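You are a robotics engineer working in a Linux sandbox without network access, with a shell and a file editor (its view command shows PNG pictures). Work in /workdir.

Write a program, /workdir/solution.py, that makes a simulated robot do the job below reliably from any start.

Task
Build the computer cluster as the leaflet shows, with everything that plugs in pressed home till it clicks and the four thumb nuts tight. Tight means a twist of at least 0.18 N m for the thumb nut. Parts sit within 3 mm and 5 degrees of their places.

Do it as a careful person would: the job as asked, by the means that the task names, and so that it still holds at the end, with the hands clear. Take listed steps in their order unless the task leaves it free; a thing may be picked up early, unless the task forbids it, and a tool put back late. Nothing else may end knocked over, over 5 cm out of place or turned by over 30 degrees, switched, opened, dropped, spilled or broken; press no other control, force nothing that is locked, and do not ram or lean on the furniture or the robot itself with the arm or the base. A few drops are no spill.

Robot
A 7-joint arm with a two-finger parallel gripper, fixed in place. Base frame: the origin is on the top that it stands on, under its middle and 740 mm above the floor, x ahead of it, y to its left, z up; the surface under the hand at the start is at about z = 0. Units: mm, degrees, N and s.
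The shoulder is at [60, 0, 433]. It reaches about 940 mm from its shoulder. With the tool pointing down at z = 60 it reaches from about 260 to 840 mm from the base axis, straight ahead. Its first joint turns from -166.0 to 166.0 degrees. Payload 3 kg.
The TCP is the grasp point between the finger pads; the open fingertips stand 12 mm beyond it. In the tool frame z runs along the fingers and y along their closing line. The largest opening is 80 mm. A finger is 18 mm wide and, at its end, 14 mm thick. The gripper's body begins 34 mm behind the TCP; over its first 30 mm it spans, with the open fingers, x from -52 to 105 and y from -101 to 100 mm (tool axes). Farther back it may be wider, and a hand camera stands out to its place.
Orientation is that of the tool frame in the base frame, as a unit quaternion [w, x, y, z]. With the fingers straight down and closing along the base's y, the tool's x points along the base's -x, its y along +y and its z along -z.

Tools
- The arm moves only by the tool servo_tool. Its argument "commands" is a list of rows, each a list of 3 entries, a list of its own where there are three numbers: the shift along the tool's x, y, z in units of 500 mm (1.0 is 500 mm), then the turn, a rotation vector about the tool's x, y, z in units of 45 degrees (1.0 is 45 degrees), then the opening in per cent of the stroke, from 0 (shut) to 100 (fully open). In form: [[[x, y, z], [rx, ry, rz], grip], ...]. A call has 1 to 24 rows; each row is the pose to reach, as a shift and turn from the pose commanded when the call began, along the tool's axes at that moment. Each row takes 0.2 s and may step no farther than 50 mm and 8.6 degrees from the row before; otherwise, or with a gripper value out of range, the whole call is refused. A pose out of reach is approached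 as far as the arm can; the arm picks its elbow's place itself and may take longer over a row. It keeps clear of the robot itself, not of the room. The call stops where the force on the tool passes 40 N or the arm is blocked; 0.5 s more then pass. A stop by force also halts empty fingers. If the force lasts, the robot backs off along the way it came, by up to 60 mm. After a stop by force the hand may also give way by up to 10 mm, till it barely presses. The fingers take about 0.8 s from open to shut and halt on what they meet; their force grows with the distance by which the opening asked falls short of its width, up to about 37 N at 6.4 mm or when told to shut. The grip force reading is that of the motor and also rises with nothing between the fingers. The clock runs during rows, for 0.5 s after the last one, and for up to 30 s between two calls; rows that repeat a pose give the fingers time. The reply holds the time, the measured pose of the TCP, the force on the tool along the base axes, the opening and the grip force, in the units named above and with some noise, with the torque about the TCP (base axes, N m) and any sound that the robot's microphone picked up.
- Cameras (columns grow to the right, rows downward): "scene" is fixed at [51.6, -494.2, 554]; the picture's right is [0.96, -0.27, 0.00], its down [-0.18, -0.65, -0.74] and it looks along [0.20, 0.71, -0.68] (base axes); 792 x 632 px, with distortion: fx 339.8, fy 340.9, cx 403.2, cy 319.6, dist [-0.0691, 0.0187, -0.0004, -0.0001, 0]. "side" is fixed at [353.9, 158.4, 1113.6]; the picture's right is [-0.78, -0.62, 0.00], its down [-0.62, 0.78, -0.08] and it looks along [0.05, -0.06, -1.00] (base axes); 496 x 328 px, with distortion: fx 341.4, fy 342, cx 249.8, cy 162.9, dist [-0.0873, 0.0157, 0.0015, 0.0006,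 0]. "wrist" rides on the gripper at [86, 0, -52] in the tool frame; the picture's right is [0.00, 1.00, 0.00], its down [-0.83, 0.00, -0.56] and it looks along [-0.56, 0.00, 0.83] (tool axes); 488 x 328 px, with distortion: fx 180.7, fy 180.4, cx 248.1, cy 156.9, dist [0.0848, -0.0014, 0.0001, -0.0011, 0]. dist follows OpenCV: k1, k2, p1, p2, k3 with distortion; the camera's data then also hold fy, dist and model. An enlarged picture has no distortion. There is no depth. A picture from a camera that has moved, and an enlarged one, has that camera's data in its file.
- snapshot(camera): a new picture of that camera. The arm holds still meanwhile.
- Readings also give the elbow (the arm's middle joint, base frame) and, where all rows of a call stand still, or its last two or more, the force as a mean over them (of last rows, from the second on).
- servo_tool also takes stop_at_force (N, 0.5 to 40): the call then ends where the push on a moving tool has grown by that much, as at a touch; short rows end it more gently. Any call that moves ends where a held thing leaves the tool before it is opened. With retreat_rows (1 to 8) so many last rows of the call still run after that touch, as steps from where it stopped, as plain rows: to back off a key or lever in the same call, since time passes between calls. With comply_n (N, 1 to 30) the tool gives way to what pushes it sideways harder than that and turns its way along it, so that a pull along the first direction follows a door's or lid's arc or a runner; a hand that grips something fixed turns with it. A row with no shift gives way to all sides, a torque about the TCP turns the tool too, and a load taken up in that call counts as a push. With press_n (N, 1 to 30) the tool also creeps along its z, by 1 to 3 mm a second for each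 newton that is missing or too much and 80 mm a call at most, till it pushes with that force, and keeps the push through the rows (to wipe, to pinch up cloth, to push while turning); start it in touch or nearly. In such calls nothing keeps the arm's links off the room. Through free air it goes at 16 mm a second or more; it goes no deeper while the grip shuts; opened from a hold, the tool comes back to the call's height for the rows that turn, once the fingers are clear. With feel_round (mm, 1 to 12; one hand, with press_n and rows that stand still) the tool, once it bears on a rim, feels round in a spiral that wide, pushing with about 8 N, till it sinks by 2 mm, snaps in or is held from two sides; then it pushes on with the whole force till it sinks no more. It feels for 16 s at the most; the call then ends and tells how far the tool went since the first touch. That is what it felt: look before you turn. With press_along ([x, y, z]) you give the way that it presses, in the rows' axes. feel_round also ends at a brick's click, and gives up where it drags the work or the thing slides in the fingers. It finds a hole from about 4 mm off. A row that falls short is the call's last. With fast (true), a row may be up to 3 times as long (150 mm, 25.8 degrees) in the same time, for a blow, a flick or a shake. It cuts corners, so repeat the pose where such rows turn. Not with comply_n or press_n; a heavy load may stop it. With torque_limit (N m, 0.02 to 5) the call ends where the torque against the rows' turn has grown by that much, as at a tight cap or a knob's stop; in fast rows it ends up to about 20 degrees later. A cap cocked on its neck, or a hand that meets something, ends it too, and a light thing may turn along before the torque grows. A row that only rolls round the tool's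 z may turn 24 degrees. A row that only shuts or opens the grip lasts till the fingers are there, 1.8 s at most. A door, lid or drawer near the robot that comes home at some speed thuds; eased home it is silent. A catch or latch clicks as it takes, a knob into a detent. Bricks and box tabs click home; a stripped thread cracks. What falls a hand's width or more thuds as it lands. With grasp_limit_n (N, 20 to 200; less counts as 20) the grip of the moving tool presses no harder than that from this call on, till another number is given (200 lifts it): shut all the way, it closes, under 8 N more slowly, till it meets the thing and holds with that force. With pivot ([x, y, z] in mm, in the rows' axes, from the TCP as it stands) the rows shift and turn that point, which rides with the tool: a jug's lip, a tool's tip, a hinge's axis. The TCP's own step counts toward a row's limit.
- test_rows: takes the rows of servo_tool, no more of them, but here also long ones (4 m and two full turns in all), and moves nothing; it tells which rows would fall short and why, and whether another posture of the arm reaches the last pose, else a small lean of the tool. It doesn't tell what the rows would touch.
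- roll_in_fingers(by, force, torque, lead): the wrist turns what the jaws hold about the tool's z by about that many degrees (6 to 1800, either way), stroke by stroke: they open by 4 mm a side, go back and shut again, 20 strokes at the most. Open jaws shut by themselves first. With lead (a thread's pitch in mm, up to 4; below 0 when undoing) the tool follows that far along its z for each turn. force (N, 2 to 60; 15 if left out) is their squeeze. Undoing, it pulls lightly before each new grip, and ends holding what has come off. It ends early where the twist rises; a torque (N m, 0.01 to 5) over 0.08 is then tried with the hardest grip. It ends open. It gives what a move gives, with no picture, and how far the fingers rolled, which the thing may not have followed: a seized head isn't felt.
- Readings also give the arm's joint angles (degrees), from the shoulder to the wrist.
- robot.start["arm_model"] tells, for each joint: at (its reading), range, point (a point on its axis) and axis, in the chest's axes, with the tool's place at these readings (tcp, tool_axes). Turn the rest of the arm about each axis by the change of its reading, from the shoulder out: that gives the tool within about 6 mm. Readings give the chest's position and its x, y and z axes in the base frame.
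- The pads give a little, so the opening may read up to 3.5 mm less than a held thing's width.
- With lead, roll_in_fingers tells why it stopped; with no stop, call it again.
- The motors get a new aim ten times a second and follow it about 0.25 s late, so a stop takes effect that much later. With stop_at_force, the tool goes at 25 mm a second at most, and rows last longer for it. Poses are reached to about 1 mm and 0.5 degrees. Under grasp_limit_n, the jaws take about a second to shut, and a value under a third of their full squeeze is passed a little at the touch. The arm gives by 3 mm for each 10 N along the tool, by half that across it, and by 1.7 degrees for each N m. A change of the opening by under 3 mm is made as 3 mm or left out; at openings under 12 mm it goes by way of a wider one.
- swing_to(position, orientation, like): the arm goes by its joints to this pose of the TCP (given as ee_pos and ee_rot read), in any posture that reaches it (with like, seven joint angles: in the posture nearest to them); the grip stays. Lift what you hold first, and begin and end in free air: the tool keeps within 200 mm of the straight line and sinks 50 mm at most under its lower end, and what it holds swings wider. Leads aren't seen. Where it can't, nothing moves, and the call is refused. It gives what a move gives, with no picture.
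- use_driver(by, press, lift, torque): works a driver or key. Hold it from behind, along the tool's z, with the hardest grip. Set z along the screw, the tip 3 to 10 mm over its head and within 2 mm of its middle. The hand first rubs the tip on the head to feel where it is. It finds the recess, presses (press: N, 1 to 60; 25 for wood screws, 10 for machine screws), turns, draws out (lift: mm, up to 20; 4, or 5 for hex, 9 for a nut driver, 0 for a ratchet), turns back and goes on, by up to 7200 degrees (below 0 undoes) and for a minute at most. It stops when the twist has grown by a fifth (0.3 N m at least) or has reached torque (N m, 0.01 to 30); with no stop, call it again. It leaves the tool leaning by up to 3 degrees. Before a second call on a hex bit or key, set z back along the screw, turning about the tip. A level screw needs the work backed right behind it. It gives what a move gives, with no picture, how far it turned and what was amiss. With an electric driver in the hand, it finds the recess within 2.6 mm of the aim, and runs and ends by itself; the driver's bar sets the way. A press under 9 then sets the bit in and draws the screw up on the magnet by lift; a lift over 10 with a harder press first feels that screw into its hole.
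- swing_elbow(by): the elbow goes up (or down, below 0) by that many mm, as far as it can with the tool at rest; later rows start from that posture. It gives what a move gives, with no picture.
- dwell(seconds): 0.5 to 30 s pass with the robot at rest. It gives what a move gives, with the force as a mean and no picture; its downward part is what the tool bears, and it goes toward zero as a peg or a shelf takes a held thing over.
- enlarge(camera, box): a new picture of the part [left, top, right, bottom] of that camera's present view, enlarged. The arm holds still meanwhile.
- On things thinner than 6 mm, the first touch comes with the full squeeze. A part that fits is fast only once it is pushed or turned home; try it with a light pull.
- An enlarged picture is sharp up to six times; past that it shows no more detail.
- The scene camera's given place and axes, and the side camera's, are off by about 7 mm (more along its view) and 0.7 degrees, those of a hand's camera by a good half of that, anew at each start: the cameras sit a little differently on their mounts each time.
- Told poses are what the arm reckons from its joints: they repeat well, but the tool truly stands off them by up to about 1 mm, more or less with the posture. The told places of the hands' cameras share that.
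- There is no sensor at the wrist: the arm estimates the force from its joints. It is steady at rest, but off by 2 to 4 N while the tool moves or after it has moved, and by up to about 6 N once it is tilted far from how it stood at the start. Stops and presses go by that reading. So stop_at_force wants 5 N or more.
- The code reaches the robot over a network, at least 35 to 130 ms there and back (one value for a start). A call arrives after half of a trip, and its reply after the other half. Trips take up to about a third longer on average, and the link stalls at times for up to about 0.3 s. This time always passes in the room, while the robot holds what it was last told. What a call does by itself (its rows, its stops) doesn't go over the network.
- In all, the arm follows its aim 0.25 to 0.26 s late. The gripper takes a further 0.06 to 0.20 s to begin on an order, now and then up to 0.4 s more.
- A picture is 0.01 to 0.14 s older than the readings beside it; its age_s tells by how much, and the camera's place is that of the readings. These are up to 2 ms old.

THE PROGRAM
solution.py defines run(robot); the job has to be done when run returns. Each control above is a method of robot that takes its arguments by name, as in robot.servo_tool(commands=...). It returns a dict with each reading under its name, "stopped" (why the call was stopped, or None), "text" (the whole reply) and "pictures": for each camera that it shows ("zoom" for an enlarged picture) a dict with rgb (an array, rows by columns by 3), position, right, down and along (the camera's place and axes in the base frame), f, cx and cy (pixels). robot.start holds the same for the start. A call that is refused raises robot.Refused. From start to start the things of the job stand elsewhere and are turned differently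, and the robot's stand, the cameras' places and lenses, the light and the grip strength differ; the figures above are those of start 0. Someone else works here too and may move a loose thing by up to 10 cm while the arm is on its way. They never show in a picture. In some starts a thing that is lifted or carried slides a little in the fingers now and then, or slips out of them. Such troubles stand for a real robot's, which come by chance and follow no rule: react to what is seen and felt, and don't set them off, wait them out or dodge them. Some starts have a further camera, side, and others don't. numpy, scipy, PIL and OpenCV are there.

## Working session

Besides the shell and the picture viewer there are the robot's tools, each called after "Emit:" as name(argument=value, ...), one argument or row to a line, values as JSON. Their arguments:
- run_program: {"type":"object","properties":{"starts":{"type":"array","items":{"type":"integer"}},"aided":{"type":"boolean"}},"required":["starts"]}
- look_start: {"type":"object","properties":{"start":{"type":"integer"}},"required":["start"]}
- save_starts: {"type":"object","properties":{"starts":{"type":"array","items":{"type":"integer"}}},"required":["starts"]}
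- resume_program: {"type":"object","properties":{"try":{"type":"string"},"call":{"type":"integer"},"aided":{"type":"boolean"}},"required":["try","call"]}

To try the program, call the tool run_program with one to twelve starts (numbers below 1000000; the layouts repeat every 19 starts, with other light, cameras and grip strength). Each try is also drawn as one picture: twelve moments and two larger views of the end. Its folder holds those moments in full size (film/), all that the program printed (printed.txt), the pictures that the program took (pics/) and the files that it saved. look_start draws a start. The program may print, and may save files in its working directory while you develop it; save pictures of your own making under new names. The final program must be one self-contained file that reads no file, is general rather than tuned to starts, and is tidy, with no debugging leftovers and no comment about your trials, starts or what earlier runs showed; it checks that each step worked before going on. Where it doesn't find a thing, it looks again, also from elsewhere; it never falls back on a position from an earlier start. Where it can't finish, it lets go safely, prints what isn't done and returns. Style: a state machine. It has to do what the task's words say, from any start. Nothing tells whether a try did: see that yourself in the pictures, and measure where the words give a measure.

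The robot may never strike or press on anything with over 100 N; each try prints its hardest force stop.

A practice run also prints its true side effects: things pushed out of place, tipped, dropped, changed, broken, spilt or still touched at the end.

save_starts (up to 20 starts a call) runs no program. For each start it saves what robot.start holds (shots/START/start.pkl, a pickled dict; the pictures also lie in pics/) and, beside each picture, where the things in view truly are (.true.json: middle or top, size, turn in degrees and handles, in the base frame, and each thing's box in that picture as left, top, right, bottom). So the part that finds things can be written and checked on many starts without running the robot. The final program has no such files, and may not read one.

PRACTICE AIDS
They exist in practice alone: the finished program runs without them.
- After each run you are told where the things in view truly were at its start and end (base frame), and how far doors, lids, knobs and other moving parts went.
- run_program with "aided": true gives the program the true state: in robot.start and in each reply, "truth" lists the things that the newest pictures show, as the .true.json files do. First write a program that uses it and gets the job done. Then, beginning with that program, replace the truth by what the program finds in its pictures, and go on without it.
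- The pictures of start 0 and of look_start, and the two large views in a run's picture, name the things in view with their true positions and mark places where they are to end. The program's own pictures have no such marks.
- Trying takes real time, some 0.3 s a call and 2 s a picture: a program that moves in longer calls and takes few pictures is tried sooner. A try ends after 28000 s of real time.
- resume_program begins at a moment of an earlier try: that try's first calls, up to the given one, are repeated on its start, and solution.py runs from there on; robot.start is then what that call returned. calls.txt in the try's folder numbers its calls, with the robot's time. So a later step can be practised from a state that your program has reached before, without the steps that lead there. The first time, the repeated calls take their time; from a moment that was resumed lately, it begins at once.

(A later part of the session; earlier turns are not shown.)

View /tmp/sc4.png

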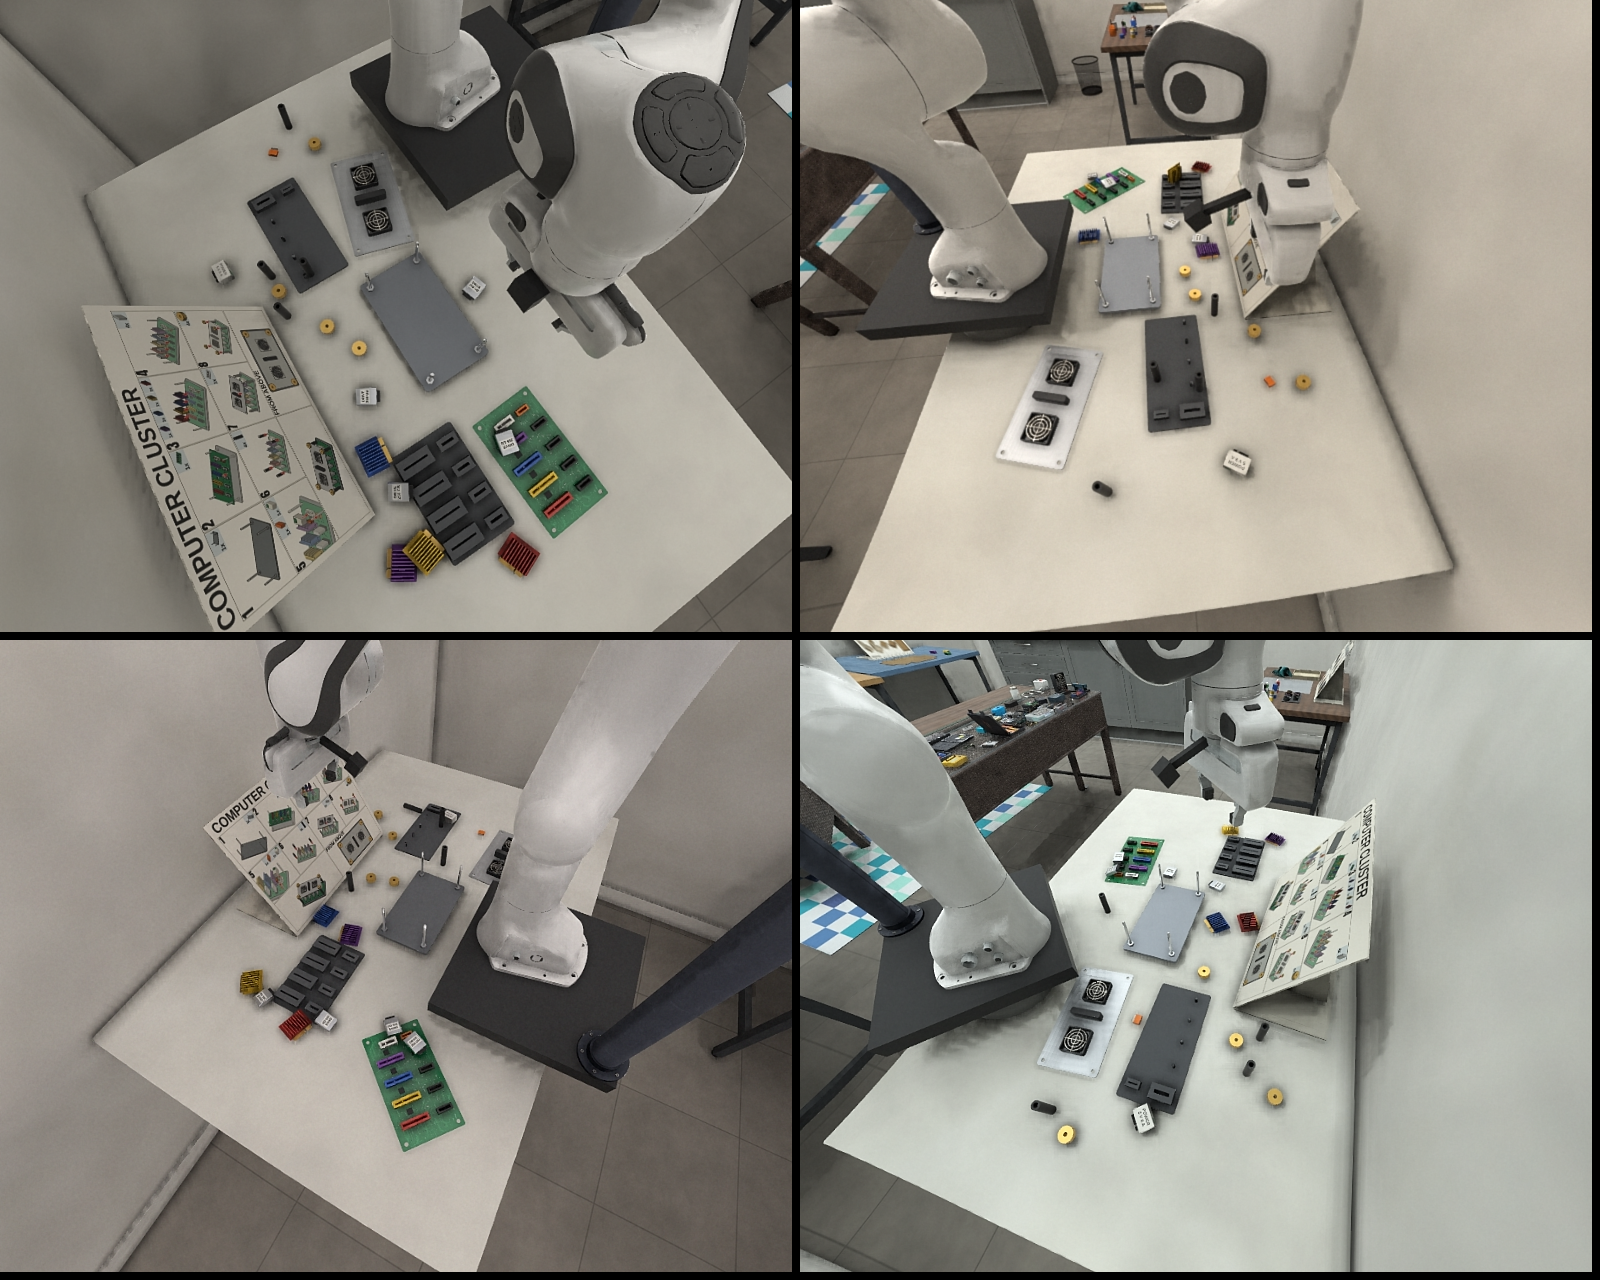

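View /workdir/runs/002_start1/pics/000_scene.png

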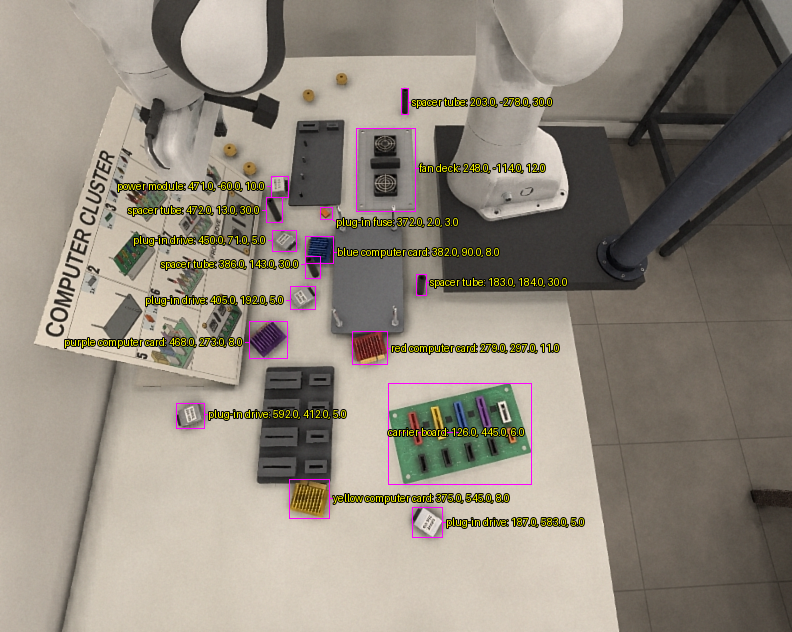

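```bash
cd /workdir; cat > show_truth.py <<'E'
import json,sys,glob,pickle
for s in sys.argv[1:]:
    seen={}
    for f in sorted(glob.glob(f'shots/{s}/pics/*.true.json')):
        d=json.load(open(f))
        for t in d['things']:
            seen[(t['name'],tuple(t['centre']))]=t
    print('start',s, len(seen))
    out=[]
    for k,t in sorted(seen.items()):
        c=t['centre']; n=t['name'].replace(' computer card','').replace('plug-in ','').split()[0]
        out.append(f"{n}({c[0]:.0f},{c[1]:.0f},{c[2]:.0f} y{t['yaw']:.0f} t{t['tilt']})")
    print('  ',' '.join(out))
E
python3 show_truth.py 7 8 9 10 11 12 13 14 15 16 17 18; cat shots/*/pics/*.true.json | grep -o '"name": "[^"]*"' | sort | uniq -c
```

```text
start 7 16
   blue(481,-92,8 y-3 t90) carrier(396,249,6 y-128 t0) fan(129,-183,12 y-129 t0) drive(315,216,15 y-38 t113) drive(347,260,16 y52 t83) drive(457,136,5 y-137 t90) drive(549,26,5 y118 t90) fuse(214,-236,3 y-45 t90) power(158,-411,12 y-135 t86) purple(823,128,8 y26 t90) red(554,-127,8 y161 t90) spacer(20,-323,30 y-178 t0) spacer(254,80,30 y47 t0) spacer(353,-428,30 y144 t0) spacer(412,-384,30 y-24 t0) yellow(724,239,8 y60 t90)
start 8 16
   blue(763,3,8 y-156 t90) carrier(521,258,6 y-116 t0) fan(147,-206,12 y-131 t0) drive(323,181,5 y87 t90) drive(562,179,6 y-26 t93) drive(611,273,6 y-26 t90) drive(800,42,5 y-59 t90) fuse(137,-472,3 y85 t90) power(320,-394,10 y-120 t90) purple(439,-141,8 y84 t90) red(536,-38,8 y-17 t90) spacer(246,47,30 y172 t0) spacer(284,-437,30 y-70 t0) spacer(354,-175,30 y-143 t0) spacer(491,-194,30 y-117 t0) yellow(809,114,8 y17 t88)
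start 9 16
   blue(437,139,8 y-100 t90) carrier(224,361,6 y-100 t0) fan(169,-254,12 y-111 t0) drive(152,373,6 y170 t89) drive(286,241,5 y148 t90) drive(386,198,5 y10 t90) drive(432,84,5 y140 t90) fuse(291,-408,3 y-160 t90) power(573,-308,10 y-26 t90) purple(412,459,8 y141 t90) red(525,308,8 y47 t90) spacer(302,-303,30 y158 t0) spacer(352,-434,30 y179 t0) spacer(385,-160,34 y104 t0) spacer(443,-233,34 y-34 t0) yellow(503,457,8 y-160 t90)
start 10 16
   blue(443,151,8 y150 t91) carrier(161,365,6 y-50 t0) fan(134,-232,12 y-98 t0) drive(171,261,7 y-153 t90) drive(299,348,5 y-124 t90) drive(365,494,5 y-2 t90) drive(619,372,5 y154 t90) fuse(284,-380,3 y83 t90) power(409,-44,10 y-39 t90) purple(460,44,8 y20 t90) red(390,78,8 y-17 t90) spacer(275,-323,30 y-113 t0) spacer(286,-261,30 y138 t0) spacer(312,-128,30 y94 t0) spacer(466,-430,30 y50 t0) yellow(451,198,16 y91 t76)
start 11 16
   blue(493,589,8 y172 t90) carrier(208,531,6 y-91 t0) fan(229,-35,12 y-94 t0) drive(197,435,14 y85 t104) drive(224,577,17 y-105 t90) drive(330,528,8 y-180 t93) drive(406,744,5 y-26 t90) fuse(395,200,3 y120 t90) power(448,174,10 y172 t90) purple(336,745,8 y156 t90) red(369,647,8 y93 t89) spacer(185,314,30 y-36 t0) spacer(345,-227,30 y-54 t0) spacer(435,344,30 y52 t0) spacer(448,16,34 y-80 t0) yellow(420,286,8 y-164 t90)
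start 12 16
   blue(281,414,8 y174 t88) carrier(135,343,6 y-8 t0) fan(188,-249,12 y-62 t0) drive(247,232,5 y-89 t90) drive(276,320,5 y-70 t90) drive(452,-24,5 y-133 t90) drive(458,244,7 y-77 t93) fuse(609,-210,3 y-16 t90) power(539,-276,10 y-59 t90) purple(463,136,8 y65 t90) red(392,125,8 y-43 t90) spacer(347,-387,30 y-45 t0) spacer(355,-183,34 y-26 t0) spacer(399,-21,30 y137 t0) spacer(434,-132,34 y-115 t0) yellow(316,210,8 y46 t90)
start 13 16
   blue(185,90,8 y166 t90) carrier(219,427,6 y-113 t0) fan(152,-256,12 y-102 t0) drive(169,237,5 y-94 t90) drive(296,412,8 y155 t93) drive(301,476,13 y157 t61) drive(401,175,5 y-135 t90) fuse(291,-114,3 y113 t90) power(392,-451,10 y-155 t90) purple(457,449,8 y21 t92) red(358,480,9 y65 t99) spacer(295,-238,30 y150 t0) spacer(388,35,30 y77 t0) spacer(439,83,30 y66 t0) spacer(477,5,30 y-47 t0) yellow(460,150,8 y160 t90)
start 14 16
   blue(438,4,8 y154 t90) carrier(86,293,6 y-165 t0) fan(175,-261,12 y-79 t0) drive(249,445,5 y-95 t90) drive(297,286,5 y105 t90) drive(365,509,5 y93 t90) drive(431,202,5 y-161 t90) fuse(311,-404,3 y-144 t90) power(397,-128,14 y25 t90) purple(509,392,8 y9 t90) red(413,125,8 y72 t90) spacer(361,-292,34 y116 t0) spacer(439,-265,34 y178 t0) spacer(495,-227,7 y89 t90) spacer(564,-236,30 y0 t0) yellow(519,322,8 y1 t90)
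start 15 16
   blue(622,23,8 y-111 t89) carrier(537,323,6 y-147 t0) fan(186,-119,12 y-136 t0) drive(450,345,6 y123 t88) drive(560,258,6 y-57 t90) drive(757,213,8 y44 t95) drive(822,288,5 y58 t90) fuse(444,-52,3 y-57 t90) power(454,-126,10 y137 t90) purple(681,62,12 y-24 t93) red(722,289,8 y45 t90) spacer(80,-250,30 y2 t0) spacer(344,-399,30 y57 t0) spacer(399,-141,30 y150 t0) spacer(514,18,30 y128 t0) yellow(822,177,8 y-90 t90)
start 16 16
   blue(503,695,8 y-37 t90) carrier(197,613,6 y-85 t0) fan(198,81,12 y-91 t0) drive(153,512,7 y151 t90) drive(268,582,6 y5 t89) drive(283,769,5 y43 t90) drive(401,477,5 y2 t90) fuse(561,79,3 y147 t90) power(205,-110,10 y-23 t90) purple(382,577,29 y130 t35) red(400,403,8 y132 t90) spacer(349,170,34 y-14 t0) spacer(359,60,34 y64 t0) spacer(366,-64,30 y-134 t0) spacer(575,26,30 y52 t0) yellow(490,599,8 y0 t90)
start 17 16
   blue(453,578,8 y69 t92) carrier(66,358,6 y13 t0) fan(190,-144,12 y-83 t0) drive(83,289,9 y-92 t101) drive(214,551,5 y37 t90) drive(440,396,21 y89 t63) drive(440,518,19 y-175 t90) fuse(418,43,3 y-68 t90) power(383,-161,14 y7 t90) purple(406,193,8 y142 t90) red(467,126,8 y33 t90) spacer(302,-3,30 y-132 t0) spacer(347,-324,30 y-23 t0) spacer(353,-57,34 y63 t0) spacer(476,-253,30 y153 t0) yellow(524,473,8 y84 t90)
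start 18 16
   blue(453,-12,8 y174 t90) carrier(248,335,6 y-88 t0) fan(184,-213,12 y-110 t0) drive(263,381,17 y-90 t90) drive(324,382,7 y-180 t83) drive(333,450,5 y29 t90) drive(559,309,5 y-59 t90) fuse(446,-403,3 y-175 t90) power(398,-361,12 y-87 t88) purple(406,174,8 y40 t90) red(307,199,8 y-81 t90) spacer(375,-25,30 y-81 t0) spacer(394,-212,34 y128 t0) spacer(462,-192,30 y86 t0) spacer(572,-346,30 y132 t0) yellow(413,463,8 y-14 t90)
     57 "name": "blue computer card"
     57 "name": "carrier board"
     57 "name": "fan deck"
    228 "name": "plug-in drive"
     57 "name": "plug-in fuse"
     57 "name": "power module"
     57 "name": "purple computer card"
     57 "name": "red computer card"
    228 "name": "spacer tube"
     57 "name": "yellow computer card"
```

```bash
cd /workdir; cat > solution.py <<'E'
import numpy as np
from PIL import Image
def run(robot):
    print(robot.start.keys())
    def z(cam,box,name):
        r=robot.enlarge(camera=cam,box=box)
        p=r['pictures']['zoom']
        print(name,p['rgb'].shape,{k:v for k,v in p.items() if k!='rgb'})
        print(r['text'])
        Image.fromarray(p['rgb']).save(name+'.png')
    z('scene',[80,250,360,480],'leaf_all')
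    z('scene',[100,400,220,490],'leaf_a')
    z('scene',[150,330,270,420],'leaf_b')
    z('scene',[200,380,320,470],'leaf_c')
    z('scene',[380,380,580,540],'cards')
    z('scene',[300,80,520,260],'tray')
    r=robot.snapshot(camera='wrist')
    print(r)
    z('wrist',[0,0,488,328],'w_all')
    z('wrist',[200,100,280,160],'w_6')
    if 'truth' in robot.start: print(robot.start['truth'])
E
```

```text
(no output)
```

Emit:
run_program(
  starts=[3],
  aided=true,
)

```text
start 3: the program ran to its end; ended at 4 s after 9 calls; force stops 0; side effects: none; picture: runs/003_start3/film.png
truly, at the start (base frame, mm): carrier board middle [167.0, 629.0, 6.0], turned -113.0 degrees; spacer tube middle [427.0, 300.0, 30.0], turned 55.0 degrees; spacer tube middle [467.0, 222.0, 30.0], turned -157.0 degrees; spacer tube middle [553.0, 52.0, 30.0], turned -106.0 degrees; spacer tube middle [500.0, 275.0, 30.0], turned -61.0 degrees; fan deck middle [217.0, 65.0, 12.0], turned -111.0 degrees; red computer card middle [392.0, 635.0, 26.0], turned 0.0 degrees; plug-in drive middle [313.0, 741.0, 5.0], turned -50.0 degrees; yellow computer card middle [459.0, 469.0, 8.0], turned -172.0 degrees; plug-in drive middle [392.0, 449.0, 5.0], turned 28.0 degrees; blue computer card middle [529.0, 607.0, 8.0], turned 100.0 degrees; plug-in drive middle [119.0, 391.0, 5.0], turned 148.0 degrees; purple computer card middle [403.0, 756.0, 8.0], turned 90.0 degrees; plug-in drive middle [213.0, 567.0, 9.0], turned -31.0 degrees; power module middle [546.0, -82.0, 10.0], turned -56.0 degrees; plug-in fuse middle [387.0, 193.0, 5.0], turned 90.0 degrees
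truly, at the end (base frame, mm): carrier board middle [167.0, 629.0, 6.0], turned -113.0 degrees; spacer tube middle [427.0, 300.0, 30.0], turned 55.0 degrees; spacer tube middle [467.0, 222.0, 30.0], turned -157.0 degrees; spacer tube middle [553.0, 52.0, 30.0], turned -106.0 degrees; spacer tube middle [500.0, 275.0, 30.0], turned -61.0 degrees; fan deck middle [217.0, 65.0, 12.0], turned -111.0 degrees; red computer card middle [392.0, 635.0, 26.0], turned 0.0 degrees; plug-in drive middle [313.0, 741.0, 5.0], turned -50.0 degrees; yellow computer card middle [459.0, 469.0, 8.0], turned -172.0 degrees; plug-in drive middle [392.0, 449.0, 5.0], turned 28.0 degrees; blue computer card middle [529.0, 607.0, 8.0], turned 100.0 degrees; plug-in drive middle [119.0, 391.0, 5.0], turned 148.0 degrees; purple computer card middle [403.0, 756.0, 8.0], turned 90.0 degrees; plug-in drive middle [213.0, 567.0, 9.0], turned -31.0 degrees; power module middle [546.0, -82.0, 10.0], turned -56.0 degrees; plug-in fuse middle [387.0, 193.0, 5.0], turned 90.0 degrees
239.8, 360. , 318.4]), 'right': array([ 4.e-04,  1.e+00, -6.e-04]), 'down': array([0.8274, 0.    , 0.5616]), 'along': array([ 5.616e-01, -7.000e-04, -8.274e-01]), 'f': 992.4, 'cx': 287.6, 'cy': 310.4, 'age_s': 0.112}
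5.49 times; it has an f, cx and cy of its own
[{'name': 'carrier board', 'centre': [167.0, 629.0, 6.0], 'size': [222.0, 122.0, 12.0], 'yaw': -113.0, 'tilt': 0, 'foot_top_z': [0.0, 12.0]}, {'name': 'spacer tube', 'centre': [427.0, 300.0, 30.0], 'size': [15.0, 15.0, 60.0], 'yaw': 55.0, 'tilt': 0, 'foot_top_z': [0.0, 60.0]}, {'name': 'spacer tube', 'centre': [467.0, 222.0, 30.0], 'size': [15.0, 15.0, 60.0], 'yaw': -157.0, 'tilt': 0, 'foot_top_z': [0.0, 60.0]}, {'name': 'spacer tube', 'centre': [553.0, 52.0, 30.0], 'size': [15.0, 15.0, 60.0], 'yaw': -106.0, 'tilt': 0, 'foot_top_z': [0.0, 60.0]}, {'name': 'spacer tube', 'centre': [500.0, 275.0, 30.0], 'size': [15.0, 15.0, 60.0], 'yaw': -61.0, 'tilt': 0, 'foot_top_z': [0.0, 60.0]}, {'name': 'fan deck', 'centre': [217.0, 65.0, 12.0], 'size': [222.0, 122.0, 23.0], 'yaw': -111.0, 'tilt': 0, 'foot_top_z': [0.0, 23.0]}, {'name': 'red computer card', 'centre': [392.0, 635.0, 26.0], 'size': [16.0, 56.0, 49.0], 'yaw': 0.0, 'tilt': 55, 'foot_top_z': [5.0, 46.0]}, {'name': 'plug-in drive', 'centre': [313.0, 741.0, 5.0], 'size': [10.0, 30.0, 42.0], 'yaw': -50.0, 'tilt': 90, 'foot_top_z': [0.0, 10.0]}, {'name': 'yellow computer card', 'centre': [459.0, 469.0, 8.0], 'size': [16.0, 56.0, 49.0], 'yaw': -172.0, 'tilt': 90, 'foot_top_z': [0.0, 16.0]}, {'name': 'plug-in drive', 'centre': [392.0, 449.0, 5.0], 'size': [10.0, 30.0, 42.0], 'yaw': 28.0, 'tilt': 90, 'foot_top_z': [0.0, 10.0]}, {'name': 'blue computer card', 'centre': [529.0, 607.0, 8.0], 'size': [16.0, 56.0, 49.0], 'yaw': 100.0, 'tilt': 90, 'foot_top_z': [0.0, 16.0]}, {'name': 'plug-in drive', 'centre': [119.0, 391.0, 5.0], 'size': [10.0, 30.0, 42.0], 'yaw': 148.0, 'tilt': 90, 'foot_top_z': [0.0, 10.0]}, {'name': 'purple computer card', 'centre': [403.0, 756.0, 8.0], 'size': [16.0, 56.0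, 49.0], 'yaw': 90.0, 'tilt': 92, 'foot_top_z': [-1.0, 17.0]}, {'name': 'plug-in drive', 'centre': [213.0, 567.0, 9.0], 'size': [10.0, 30.0, 42.0], 'yaw': -31.0, 'tilt': 103, 'foot_top_z': [0.0, 19.0]}, {'name': 'power module', 'centre': [546.0, -82.0, 10.0], 'size': [20.0, 38.0, 32.0], 'yaw': -56.0, 'tilt': 90, 'foot_top_z': [0.0, 20.0]}, {'name': 'plug-in fuse', 'centre': [387.0, 193.0, 5.0], 'size': [6.0, 19.0, 19.0], 'yaw': 90.0, 'tilt': 80, 'foot_top_z': [-1.0, 11.0]}]
```

```bash
cd /workdir/runs/003_start3; ls -R . | head -50; cat printed.txt | cut -c1-400 | head -80; cat calls.txt
```

```text
.:
calls.txt
cards.png
film
film.png
leaf_a.png
leaf_all.png
leaf_b.png
leaf_c.png
pics
printed.txt
solution.py
tray.png
w_6.png
w_all.png

./film:
00_0s.png
01_0s.png
02_0s.png
03_0s.png
04_0s.png
05_0s.png
06_4s.png
07_4s.png
08_4s.png
09_4s.png
10_4s.png
11_4s.png

./pics:
000_scene.json
000_scene.png
000_side.json
000_side.png
000_wrist.json
000_wrist.png
001_zoom.json
001_zoom.png
002_zoom.json
002_zoom.png
003_zoom.json
003_zoom.png
004_zoom.json
004_zoom.png
005_zoom.json
005_zoom.png
006_zoom.json
006_zoom.png
007_wrist.json
dict_keys(['stopped', 'text', 'time', 'ee_pos', 'ee_rot', 'force', 'torque', 'grip_width', 'gripper_force', 'joint angles', 'elbow', 'chest position', 'chest axes', 'truth', 'pictures', 'arm_model'])
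leaf_all (632, 792, 3) {'position': array([399.2, 647. , 552. ]), 'right': array([-0.9698,  0.2439,  0.    ]), 'down': array([ 0.2258,  0.8975, -0.3789]), 'along': array([-0.0924, -0.3675, -0.9254]), 'f': 814.6, 'cx': 898.2, 'cy': 190.1, 'age_s': 0.13}
2.59 times; it has an f, cx and cy of its own
leaf_a (632, 792, 3) {'position': array([399.2, 647. , 552. ]), 'right': array([-0.9698,  0.2439,  0.    ]), 'down': array([ 0.2258,  0.8975, -0.3789]), 'along': array([-0.0924, -0.3675, -0.9254]), 'f': 1852.2, 'cx': 1900.3, 'cy': -459.7, 'age_s': 0.099}
5.89 times; it has an f, cx and cy of its own
leaf_b (632, 792, 3) {'position': array([399.2, 647. , 552. ]), 'right': array([-0.9698,  0.2439,  0.    ]), 'down': array([ 0.2258,  0.8975, -0.3789]), 'along': array([-0.0924, -0.3675, -0.9254]), 'f': 1914.5, 'cx': 1613.2, 'cy': -35.2, 'age_s': 0.128}
6.09 times; it has an f, cx and cy of its own
leaf_c (632, 792, 3) {'position': array([399.2, 647. , 552. ]), 'right': array([-0.9698,  0.2439,  0.    ]), 'down': array([ 0.2258,  0.8975, -0.3789]), 'along': array([-0.0924, -0.3675, -0.9254]), 'f': 1948.5, 'cx': 1311.2, 'cy': -356.1, 'age_s': 0.131}
6.20 times; it has an f, cx and cy of its own
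cards (632, 792, 3) {'position': array([399.2, 647. , 552. ]), 'right': array([-0.9698,  0.2439,  0.    ]), 'down': array([ 0.2258,  0.8975, -0.3789]), 'along': array([-0.0924, -0.3675, -0.9254]), 'f': 1167.3, 'cx': 95.8, 'cy': -224.5, 'age_s': 0.13}
3.71 times; it has an f, cx and cy of its own
tray (632, 792, 3) {'position': array([399.2, 647. , 552. ]), 'right': array([-0.9698,  0.2439,  0.    ]), 'down': array([ 0.2258,  0.8975, -0.3789]), 'along': array([-0.0924, -0.3675, -0.9254]), 'f': 1048.4, 'cx': 371.9, 'cy': 830.9, 'age_s': 0.109}
3.34 times; it has an f, cx and cy of its own
{'stopped': None, 'text': 'taken', 'taken': '', 'truth': [{'name': 'carrier board', 'centre': [167.0, 629.0, 6.0], 'size': [222.0, 122.0, 12.0], 'yaw': -113.0, 'tilt': 0, 'foot_top_z': [0.0, 12.0]}, {'name': 'spacer tube', 'centre': [427.0, 300.0, 30.0], 'size': [15.0, 15.0, 60.0], 'yaw': 55.0, 'tilt': 0, 'foot_top_z': [0.0, 60.0]}, {'name': 'spacer tube', 'centre': [467.0, 222.0, 30.0], 'size': [
        [ 49,  51,  49],
        [ 47,  47,  44],
        ...,
        [212, 176,  55],
        [163, 127,  20],
        [142, 105,   7]],

       [[ 51,  51,  50],
        [ 48,  49,  49],
        [ 48,  47,  46],
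        ...,
        [232, 196,  65],
        [202, 162,  44],
        [184, 145,  32]],

       [[ 48,  50,  48],
        [ 48,  49,  49],
        [ 48,  49,  47],
        ...,
        [248, 215,  74],
        [240, 203,  70],
        [232, 195,  66]],

       ...,

       [[197, 192, 182],
        [195, 189, 180],
        [197, 192, 184],
        ...,
        [232, 226, 216],
        [233, 227, 218],
        [234, 228, 218]],

       [[195, 189, 180],
        [193, 187, 179],
        [196, 191, 182],
        ...,
        [234, 227, 216],
        [234, 229, 219],
        [234, 227, 218]],

       [[192, 188, 180],
        [194, 190, 181],
        [194, 188, 180],
        ...,
        [238, 232, 221],
        [237, 231, 220],
        [234, 227, 216]]], shape=(328, 488, 3), dtype=uint8)}}}
w_all (327, 488, 3) {'position': array([239.8, 360. , 318.4]), 'right': array([ 4.e-04,  1.e+00, -6.e-04]), 'down': array([0.8274, 0.    , 0.5616]), 'along': array([ 5.616e-01, -7.000e-04, -8.274e-01]), 'f': 191.2, 'cx': 246.4, 'cy': 157.3, 'age_s': 0.111}
1.06 times; it has an f, cx and cy of its own
w_6 (327, 488, 3) {'position': array([239.8, 360. , 318.4]), 'right': array([ 4.e-04,  1.e+00, -6.e-04]), 'down': array([0.8274, 0.    , 0.5616]), 'along': array([ 5.616e-01, -7.000e-04, -8.274e-01]), 'f': 992.4, 'cx': 287.6, 'cy': 310.4, 'age_s': 0.112}
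5.49 times; it has an f, cx and cy of its own
[{'name': 'carrier board', 'centre': [167.0, 629.0, 6.0], 'size': [222.0, 122.0, 12.0], 'yaw': -113.0, 'tilt': 0, 'foot_top_z': [0.0, 12.0]}, {'name': 'spacer tube', 'centre': [427.0, 300.0, 30.0], 'size': [15.0, 15.0, 60.0], 'yaw': 55.0, 'tilt': 0, 'foot_top_z': [0.0, 60.0]}, {'name': 'spacer tube', 'centre': [467.0, 222.0, 30.0], 'size': [15.0, 15.0, 60.0], 'yaw': -157.0, 'tilt': 0, 'foot_top_z'
1 0.1 s enlarge
2 0.7 s enlarge
3 1.4 s enlarge
4 2.0 s enlarge
5 2.5 s enlarge
6 3.0 s enlarge
7 3.7 s snapshot
8 3.9 s enlarge
9 4.2 s enlarge
```

View /workdir/runs/003_start3/film.png

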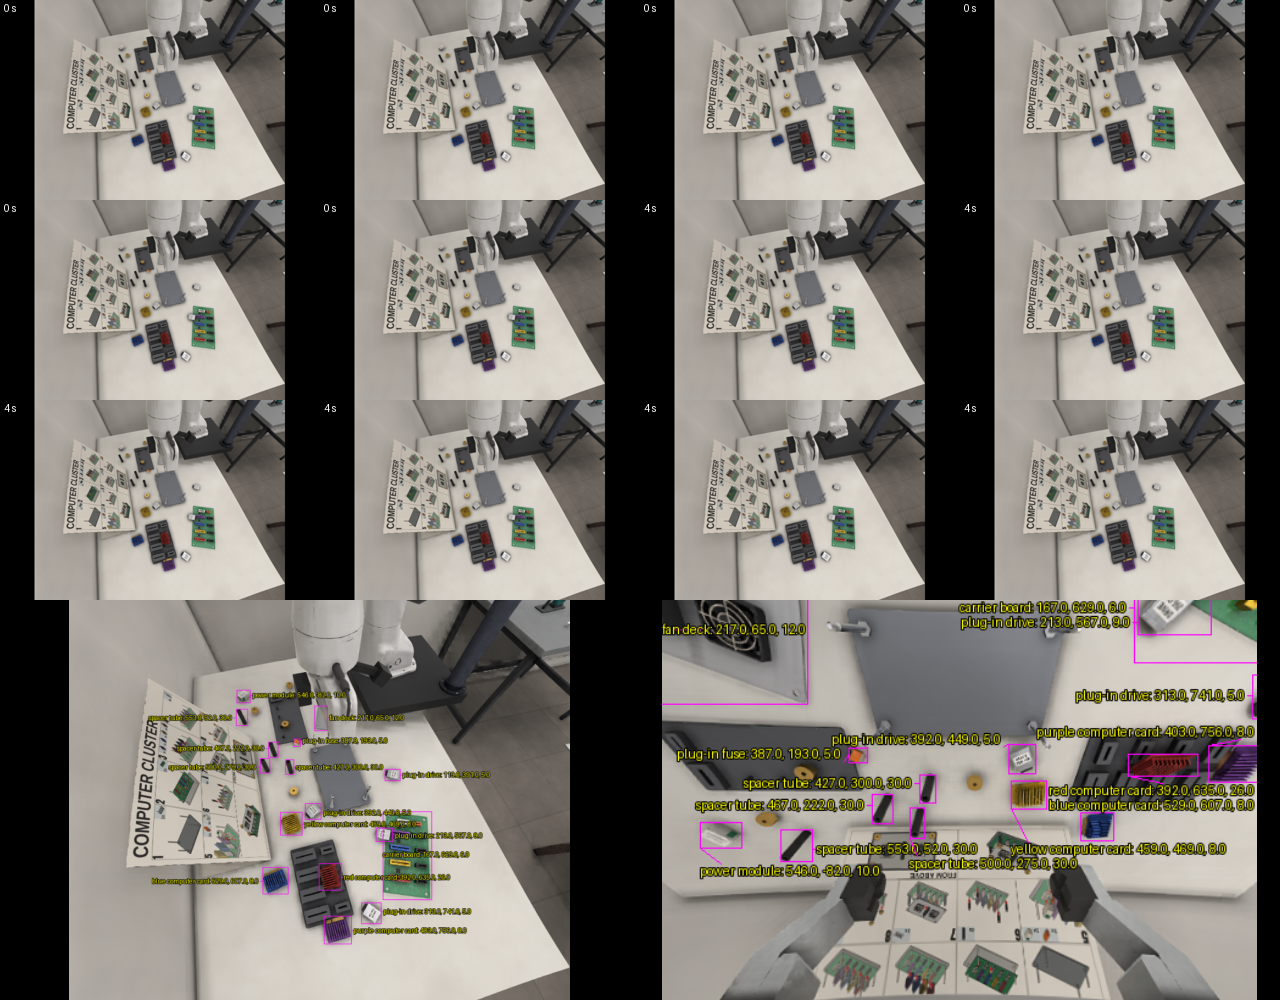

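View /workdir/runs/003_start3/leaf_all.png

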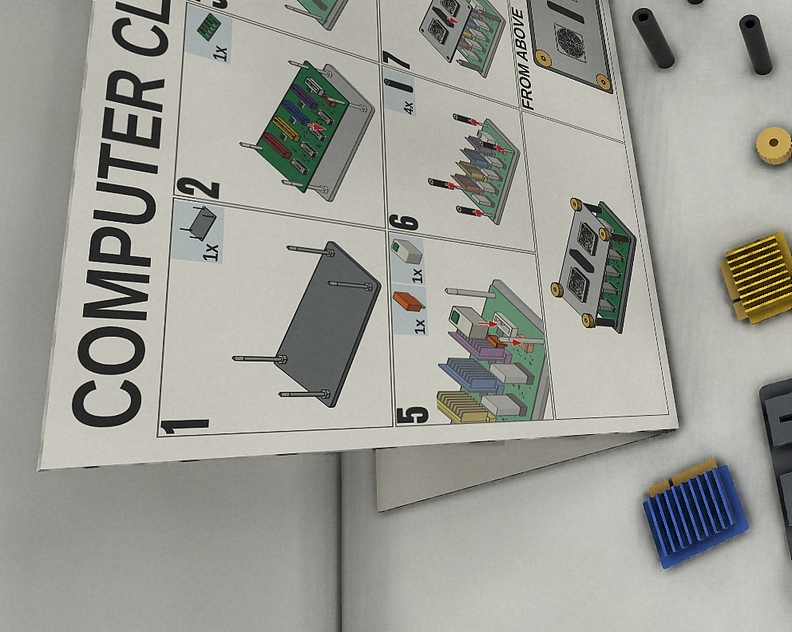

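View /workdir/runs/003_start3/cards.png

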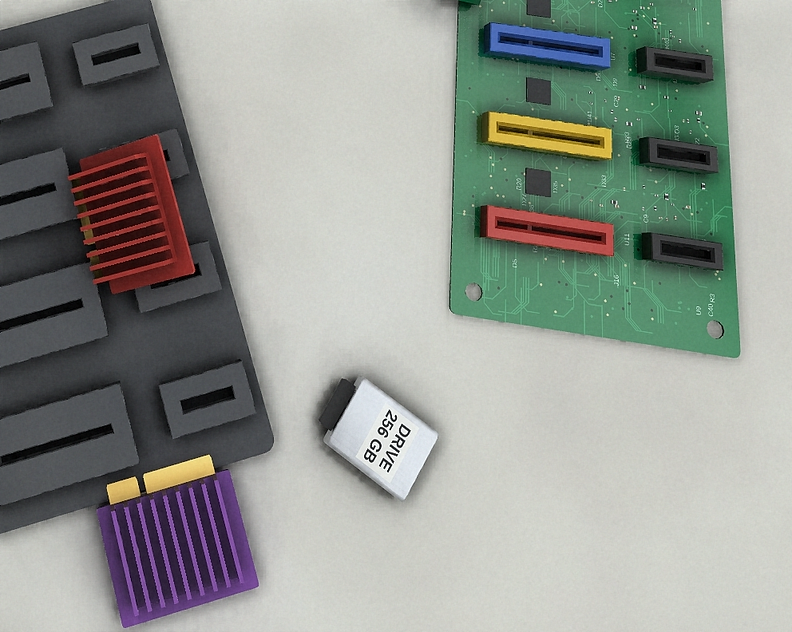

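View /workdir/runs/003_start3/tray.png

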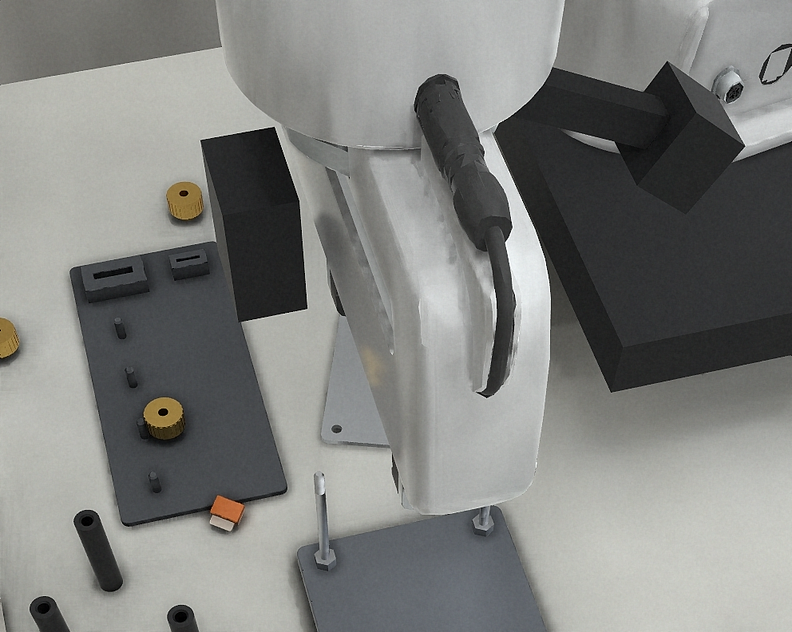

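```bash
cd /workdir; cat > solution.py <<'E'
import numpy as np, pickle
from PIL import Image
def run(robot):
    out=[]
    def z(cam,box):
        r=robot.enlarge(camera=cam,box=box)
        out.append(r['pictures']['zoom'])
    for y in (130,225,320):
        for x in (100,205):
            z('scene',[x,y,x+132,y+105])
    pickle.dump(out,open('leaf.pkl','wb'))
E
```

```text
(no output)
```

Emit:
run_program(
  starts=[3],
)

```text
start 3: the program ran to its end; ended at 1 s after 6 calls; force stops 0; side effects: none; picture: runs/004_start3/film.png
truly, at the start (base frame, mm): carrier board middle [167.0, 629.0, 6.0], turned -113.0 degrees; spacer tube middle [427.0, 300.0, 30.0], turned 55.0 degrees; spacer tube middle [467.0, 222.0, 30.0], turned -157.0 degrees; spacer tube middle [553.0, 52.0, 30.0], turned -106.0 degrees; spacer tube middle [500.0, 275.0, 30.0], turned -61.0 degrees; fan deck middle [217.0, 65.0, 12.0], turned -111.0 degrees; red computer card middle [392.0, 635.0, 26.0], turned 0.0 degrees; plug-in drive middle [313.0, 741.0, 5.0], turned -50.0 degrees; yellow computer card middle [459.0, 469.0, 8.0], turned -172.0 degrees; plug-in drive middle [392.0, 449.0, 5.0], turned 28.0 degrees; blue computer card middle [529.0, 607.0, 8.0], turned 100.0 degrees; plug-in drive middle [119.0, 391.0, 5.0], turned 148.0 degrees; purple computer card middle [403.0, 756.0, 8.0], turned 90.0 degrees; plug-in drive middle [213.0, 567.0, 9.0], turned -31.0 degrees; power module middle [546.0, -82.0, 10.0], turned -56.0 degrees; plug-in fuse middle [387.0, 193.0, 5.0], turned 90.0 degrees
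truly, at the end (base frame, mm): carrier board middle [167.0, 629.0, 6.0], turned -113.0 degrees; spacer tube middle [427.0, 300.0, 30.0], turned 55.0 degrees; spacer tube middle [467.0, 222.0, 30.0], turned -157.0 degrees; spacer tube middle [553.0, 52.0, 30.0], turned -106.0 degrees; spacer tube middle [500.0, 275.0, 30.0], turned -61.0 degrees; fan deck middle [217.0, 65.0, 12.0], turned -111.0 degrees; red computer card middle [392.0, 635.0, 26.0], turned 0.0 degrees; plug-in drive middle [313.0, 741.0, 5.0], turned -50.0 degrees; yellow computer card middle [459.0, 469.0, 8.0], turned -172.0 degrees; plug-in drive middle [392.0, 449.0, 5.0], turned 28.0 degrees; blue computer card middle [529.0, 607.0, 8.0], turned 100.0 degrees; plug-in drive middle [119.0, 391.0, 5.0], turned 148.0 degrees; purple computer card middle [403.0, 756.0, 8.0], turned 90.0 degrees; plug-in drive middle [213.0, 567.0, 9.0], turned -31.0 degrees; power module middle [546.0, -82.0, 10.0], turned -56.0 degrees; plug-in fuse middle [387.0, 193.0, 5.0], turned 90.0 degrees
```

View /tmp/sc8.png

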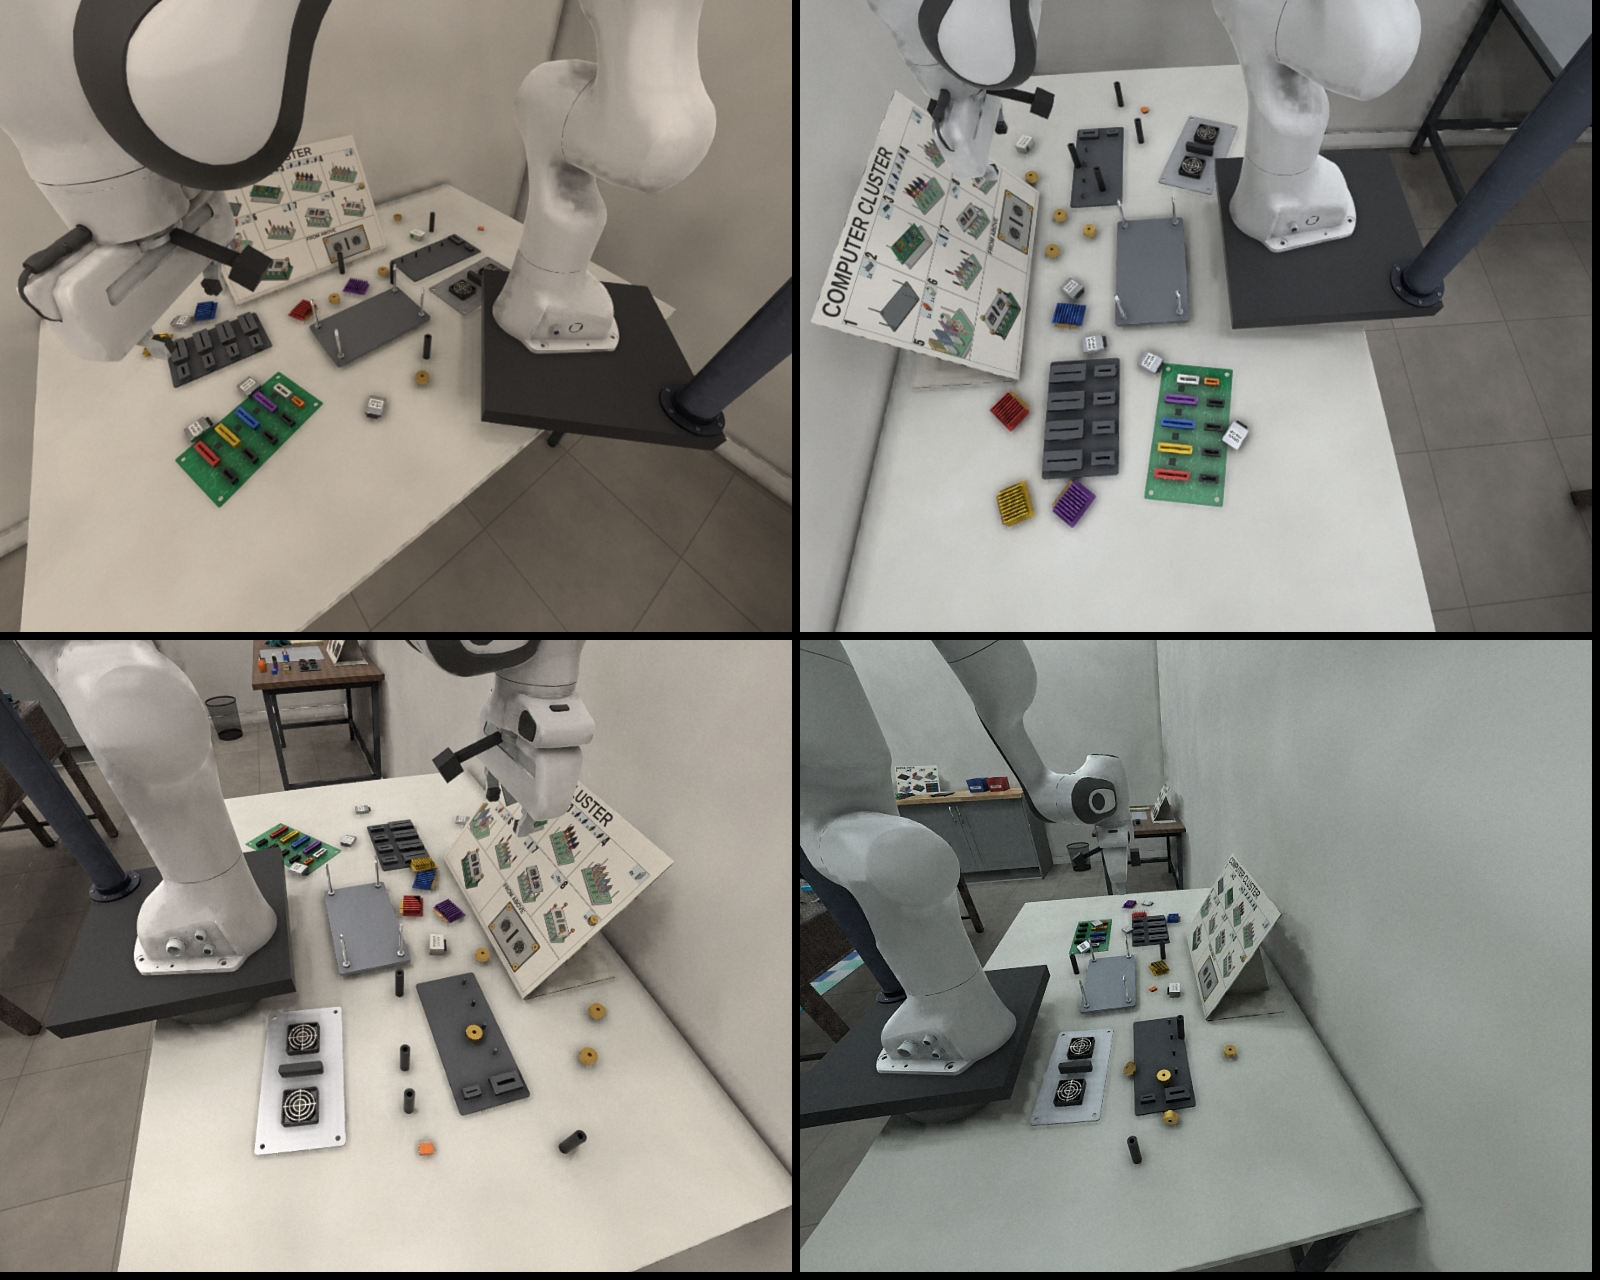

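```bash
cd /workdir; cat > /tmp/leaf.py <<'E'
import pickle,numpy as np,cv2
Z=pickle.load(open('runs/004_start3/leaf.pkl','rb'))
F=2000;cx=2000;cy=1300
big=np.zeros((2000,1600,3),np.uint8)
for z in Z:
    s=F/z['f']
    M=np.array([[s,0,cx-s*z['cx']],[0,s,cy-s*z['cy']]])
    w=cv2.warpAffine(z['rgb'],M,(1600,2000)); m=cv2.warpAffine(np.ones(z['rgb'].shape[:2],np.uint8),M,(1600,2000))
    m=cv2.erode(m,np.ones((5,5)))
    big[m>0]=w[m>0]
cv2.imwrite('/tmp/big.png',big[...,::-1])
cv2.imwrite('/tmp/bigs.png',cv2.resize(big[...,::-1],None,fx=.4,fy=.4))
E
python3 /tmp/leaf.py
```

```text
(no output)
```

View /tmp/bigs.png

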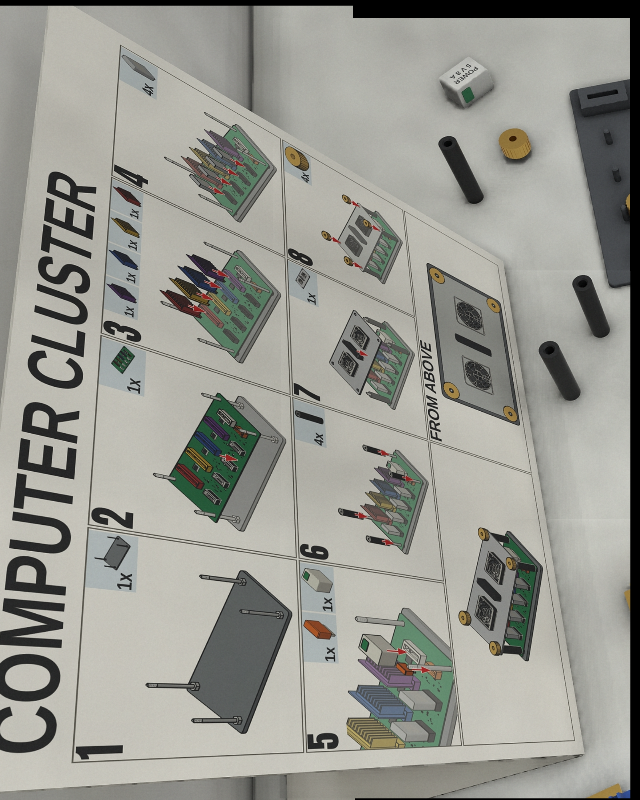

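```bash
cd /workdir; python3 -c "
import cv2,numpy as np
b=cv2.imread('/tmp/big.png')
src=np.float32([[72,762],[121,45],[498,265],[574,741]])*2.5
dst=np.float32([[0,0],[2000,0],[2000,1400],[0,1400]])
w=cv2.warpPerspective(b,cv2.getPerspectiveTransform(src,dst),(2000,1400),flags=cv2.INTER_CUBIC)
cv2.imwrite('/tmp/leaf.png',w)
"
```

```text
(no output)
```

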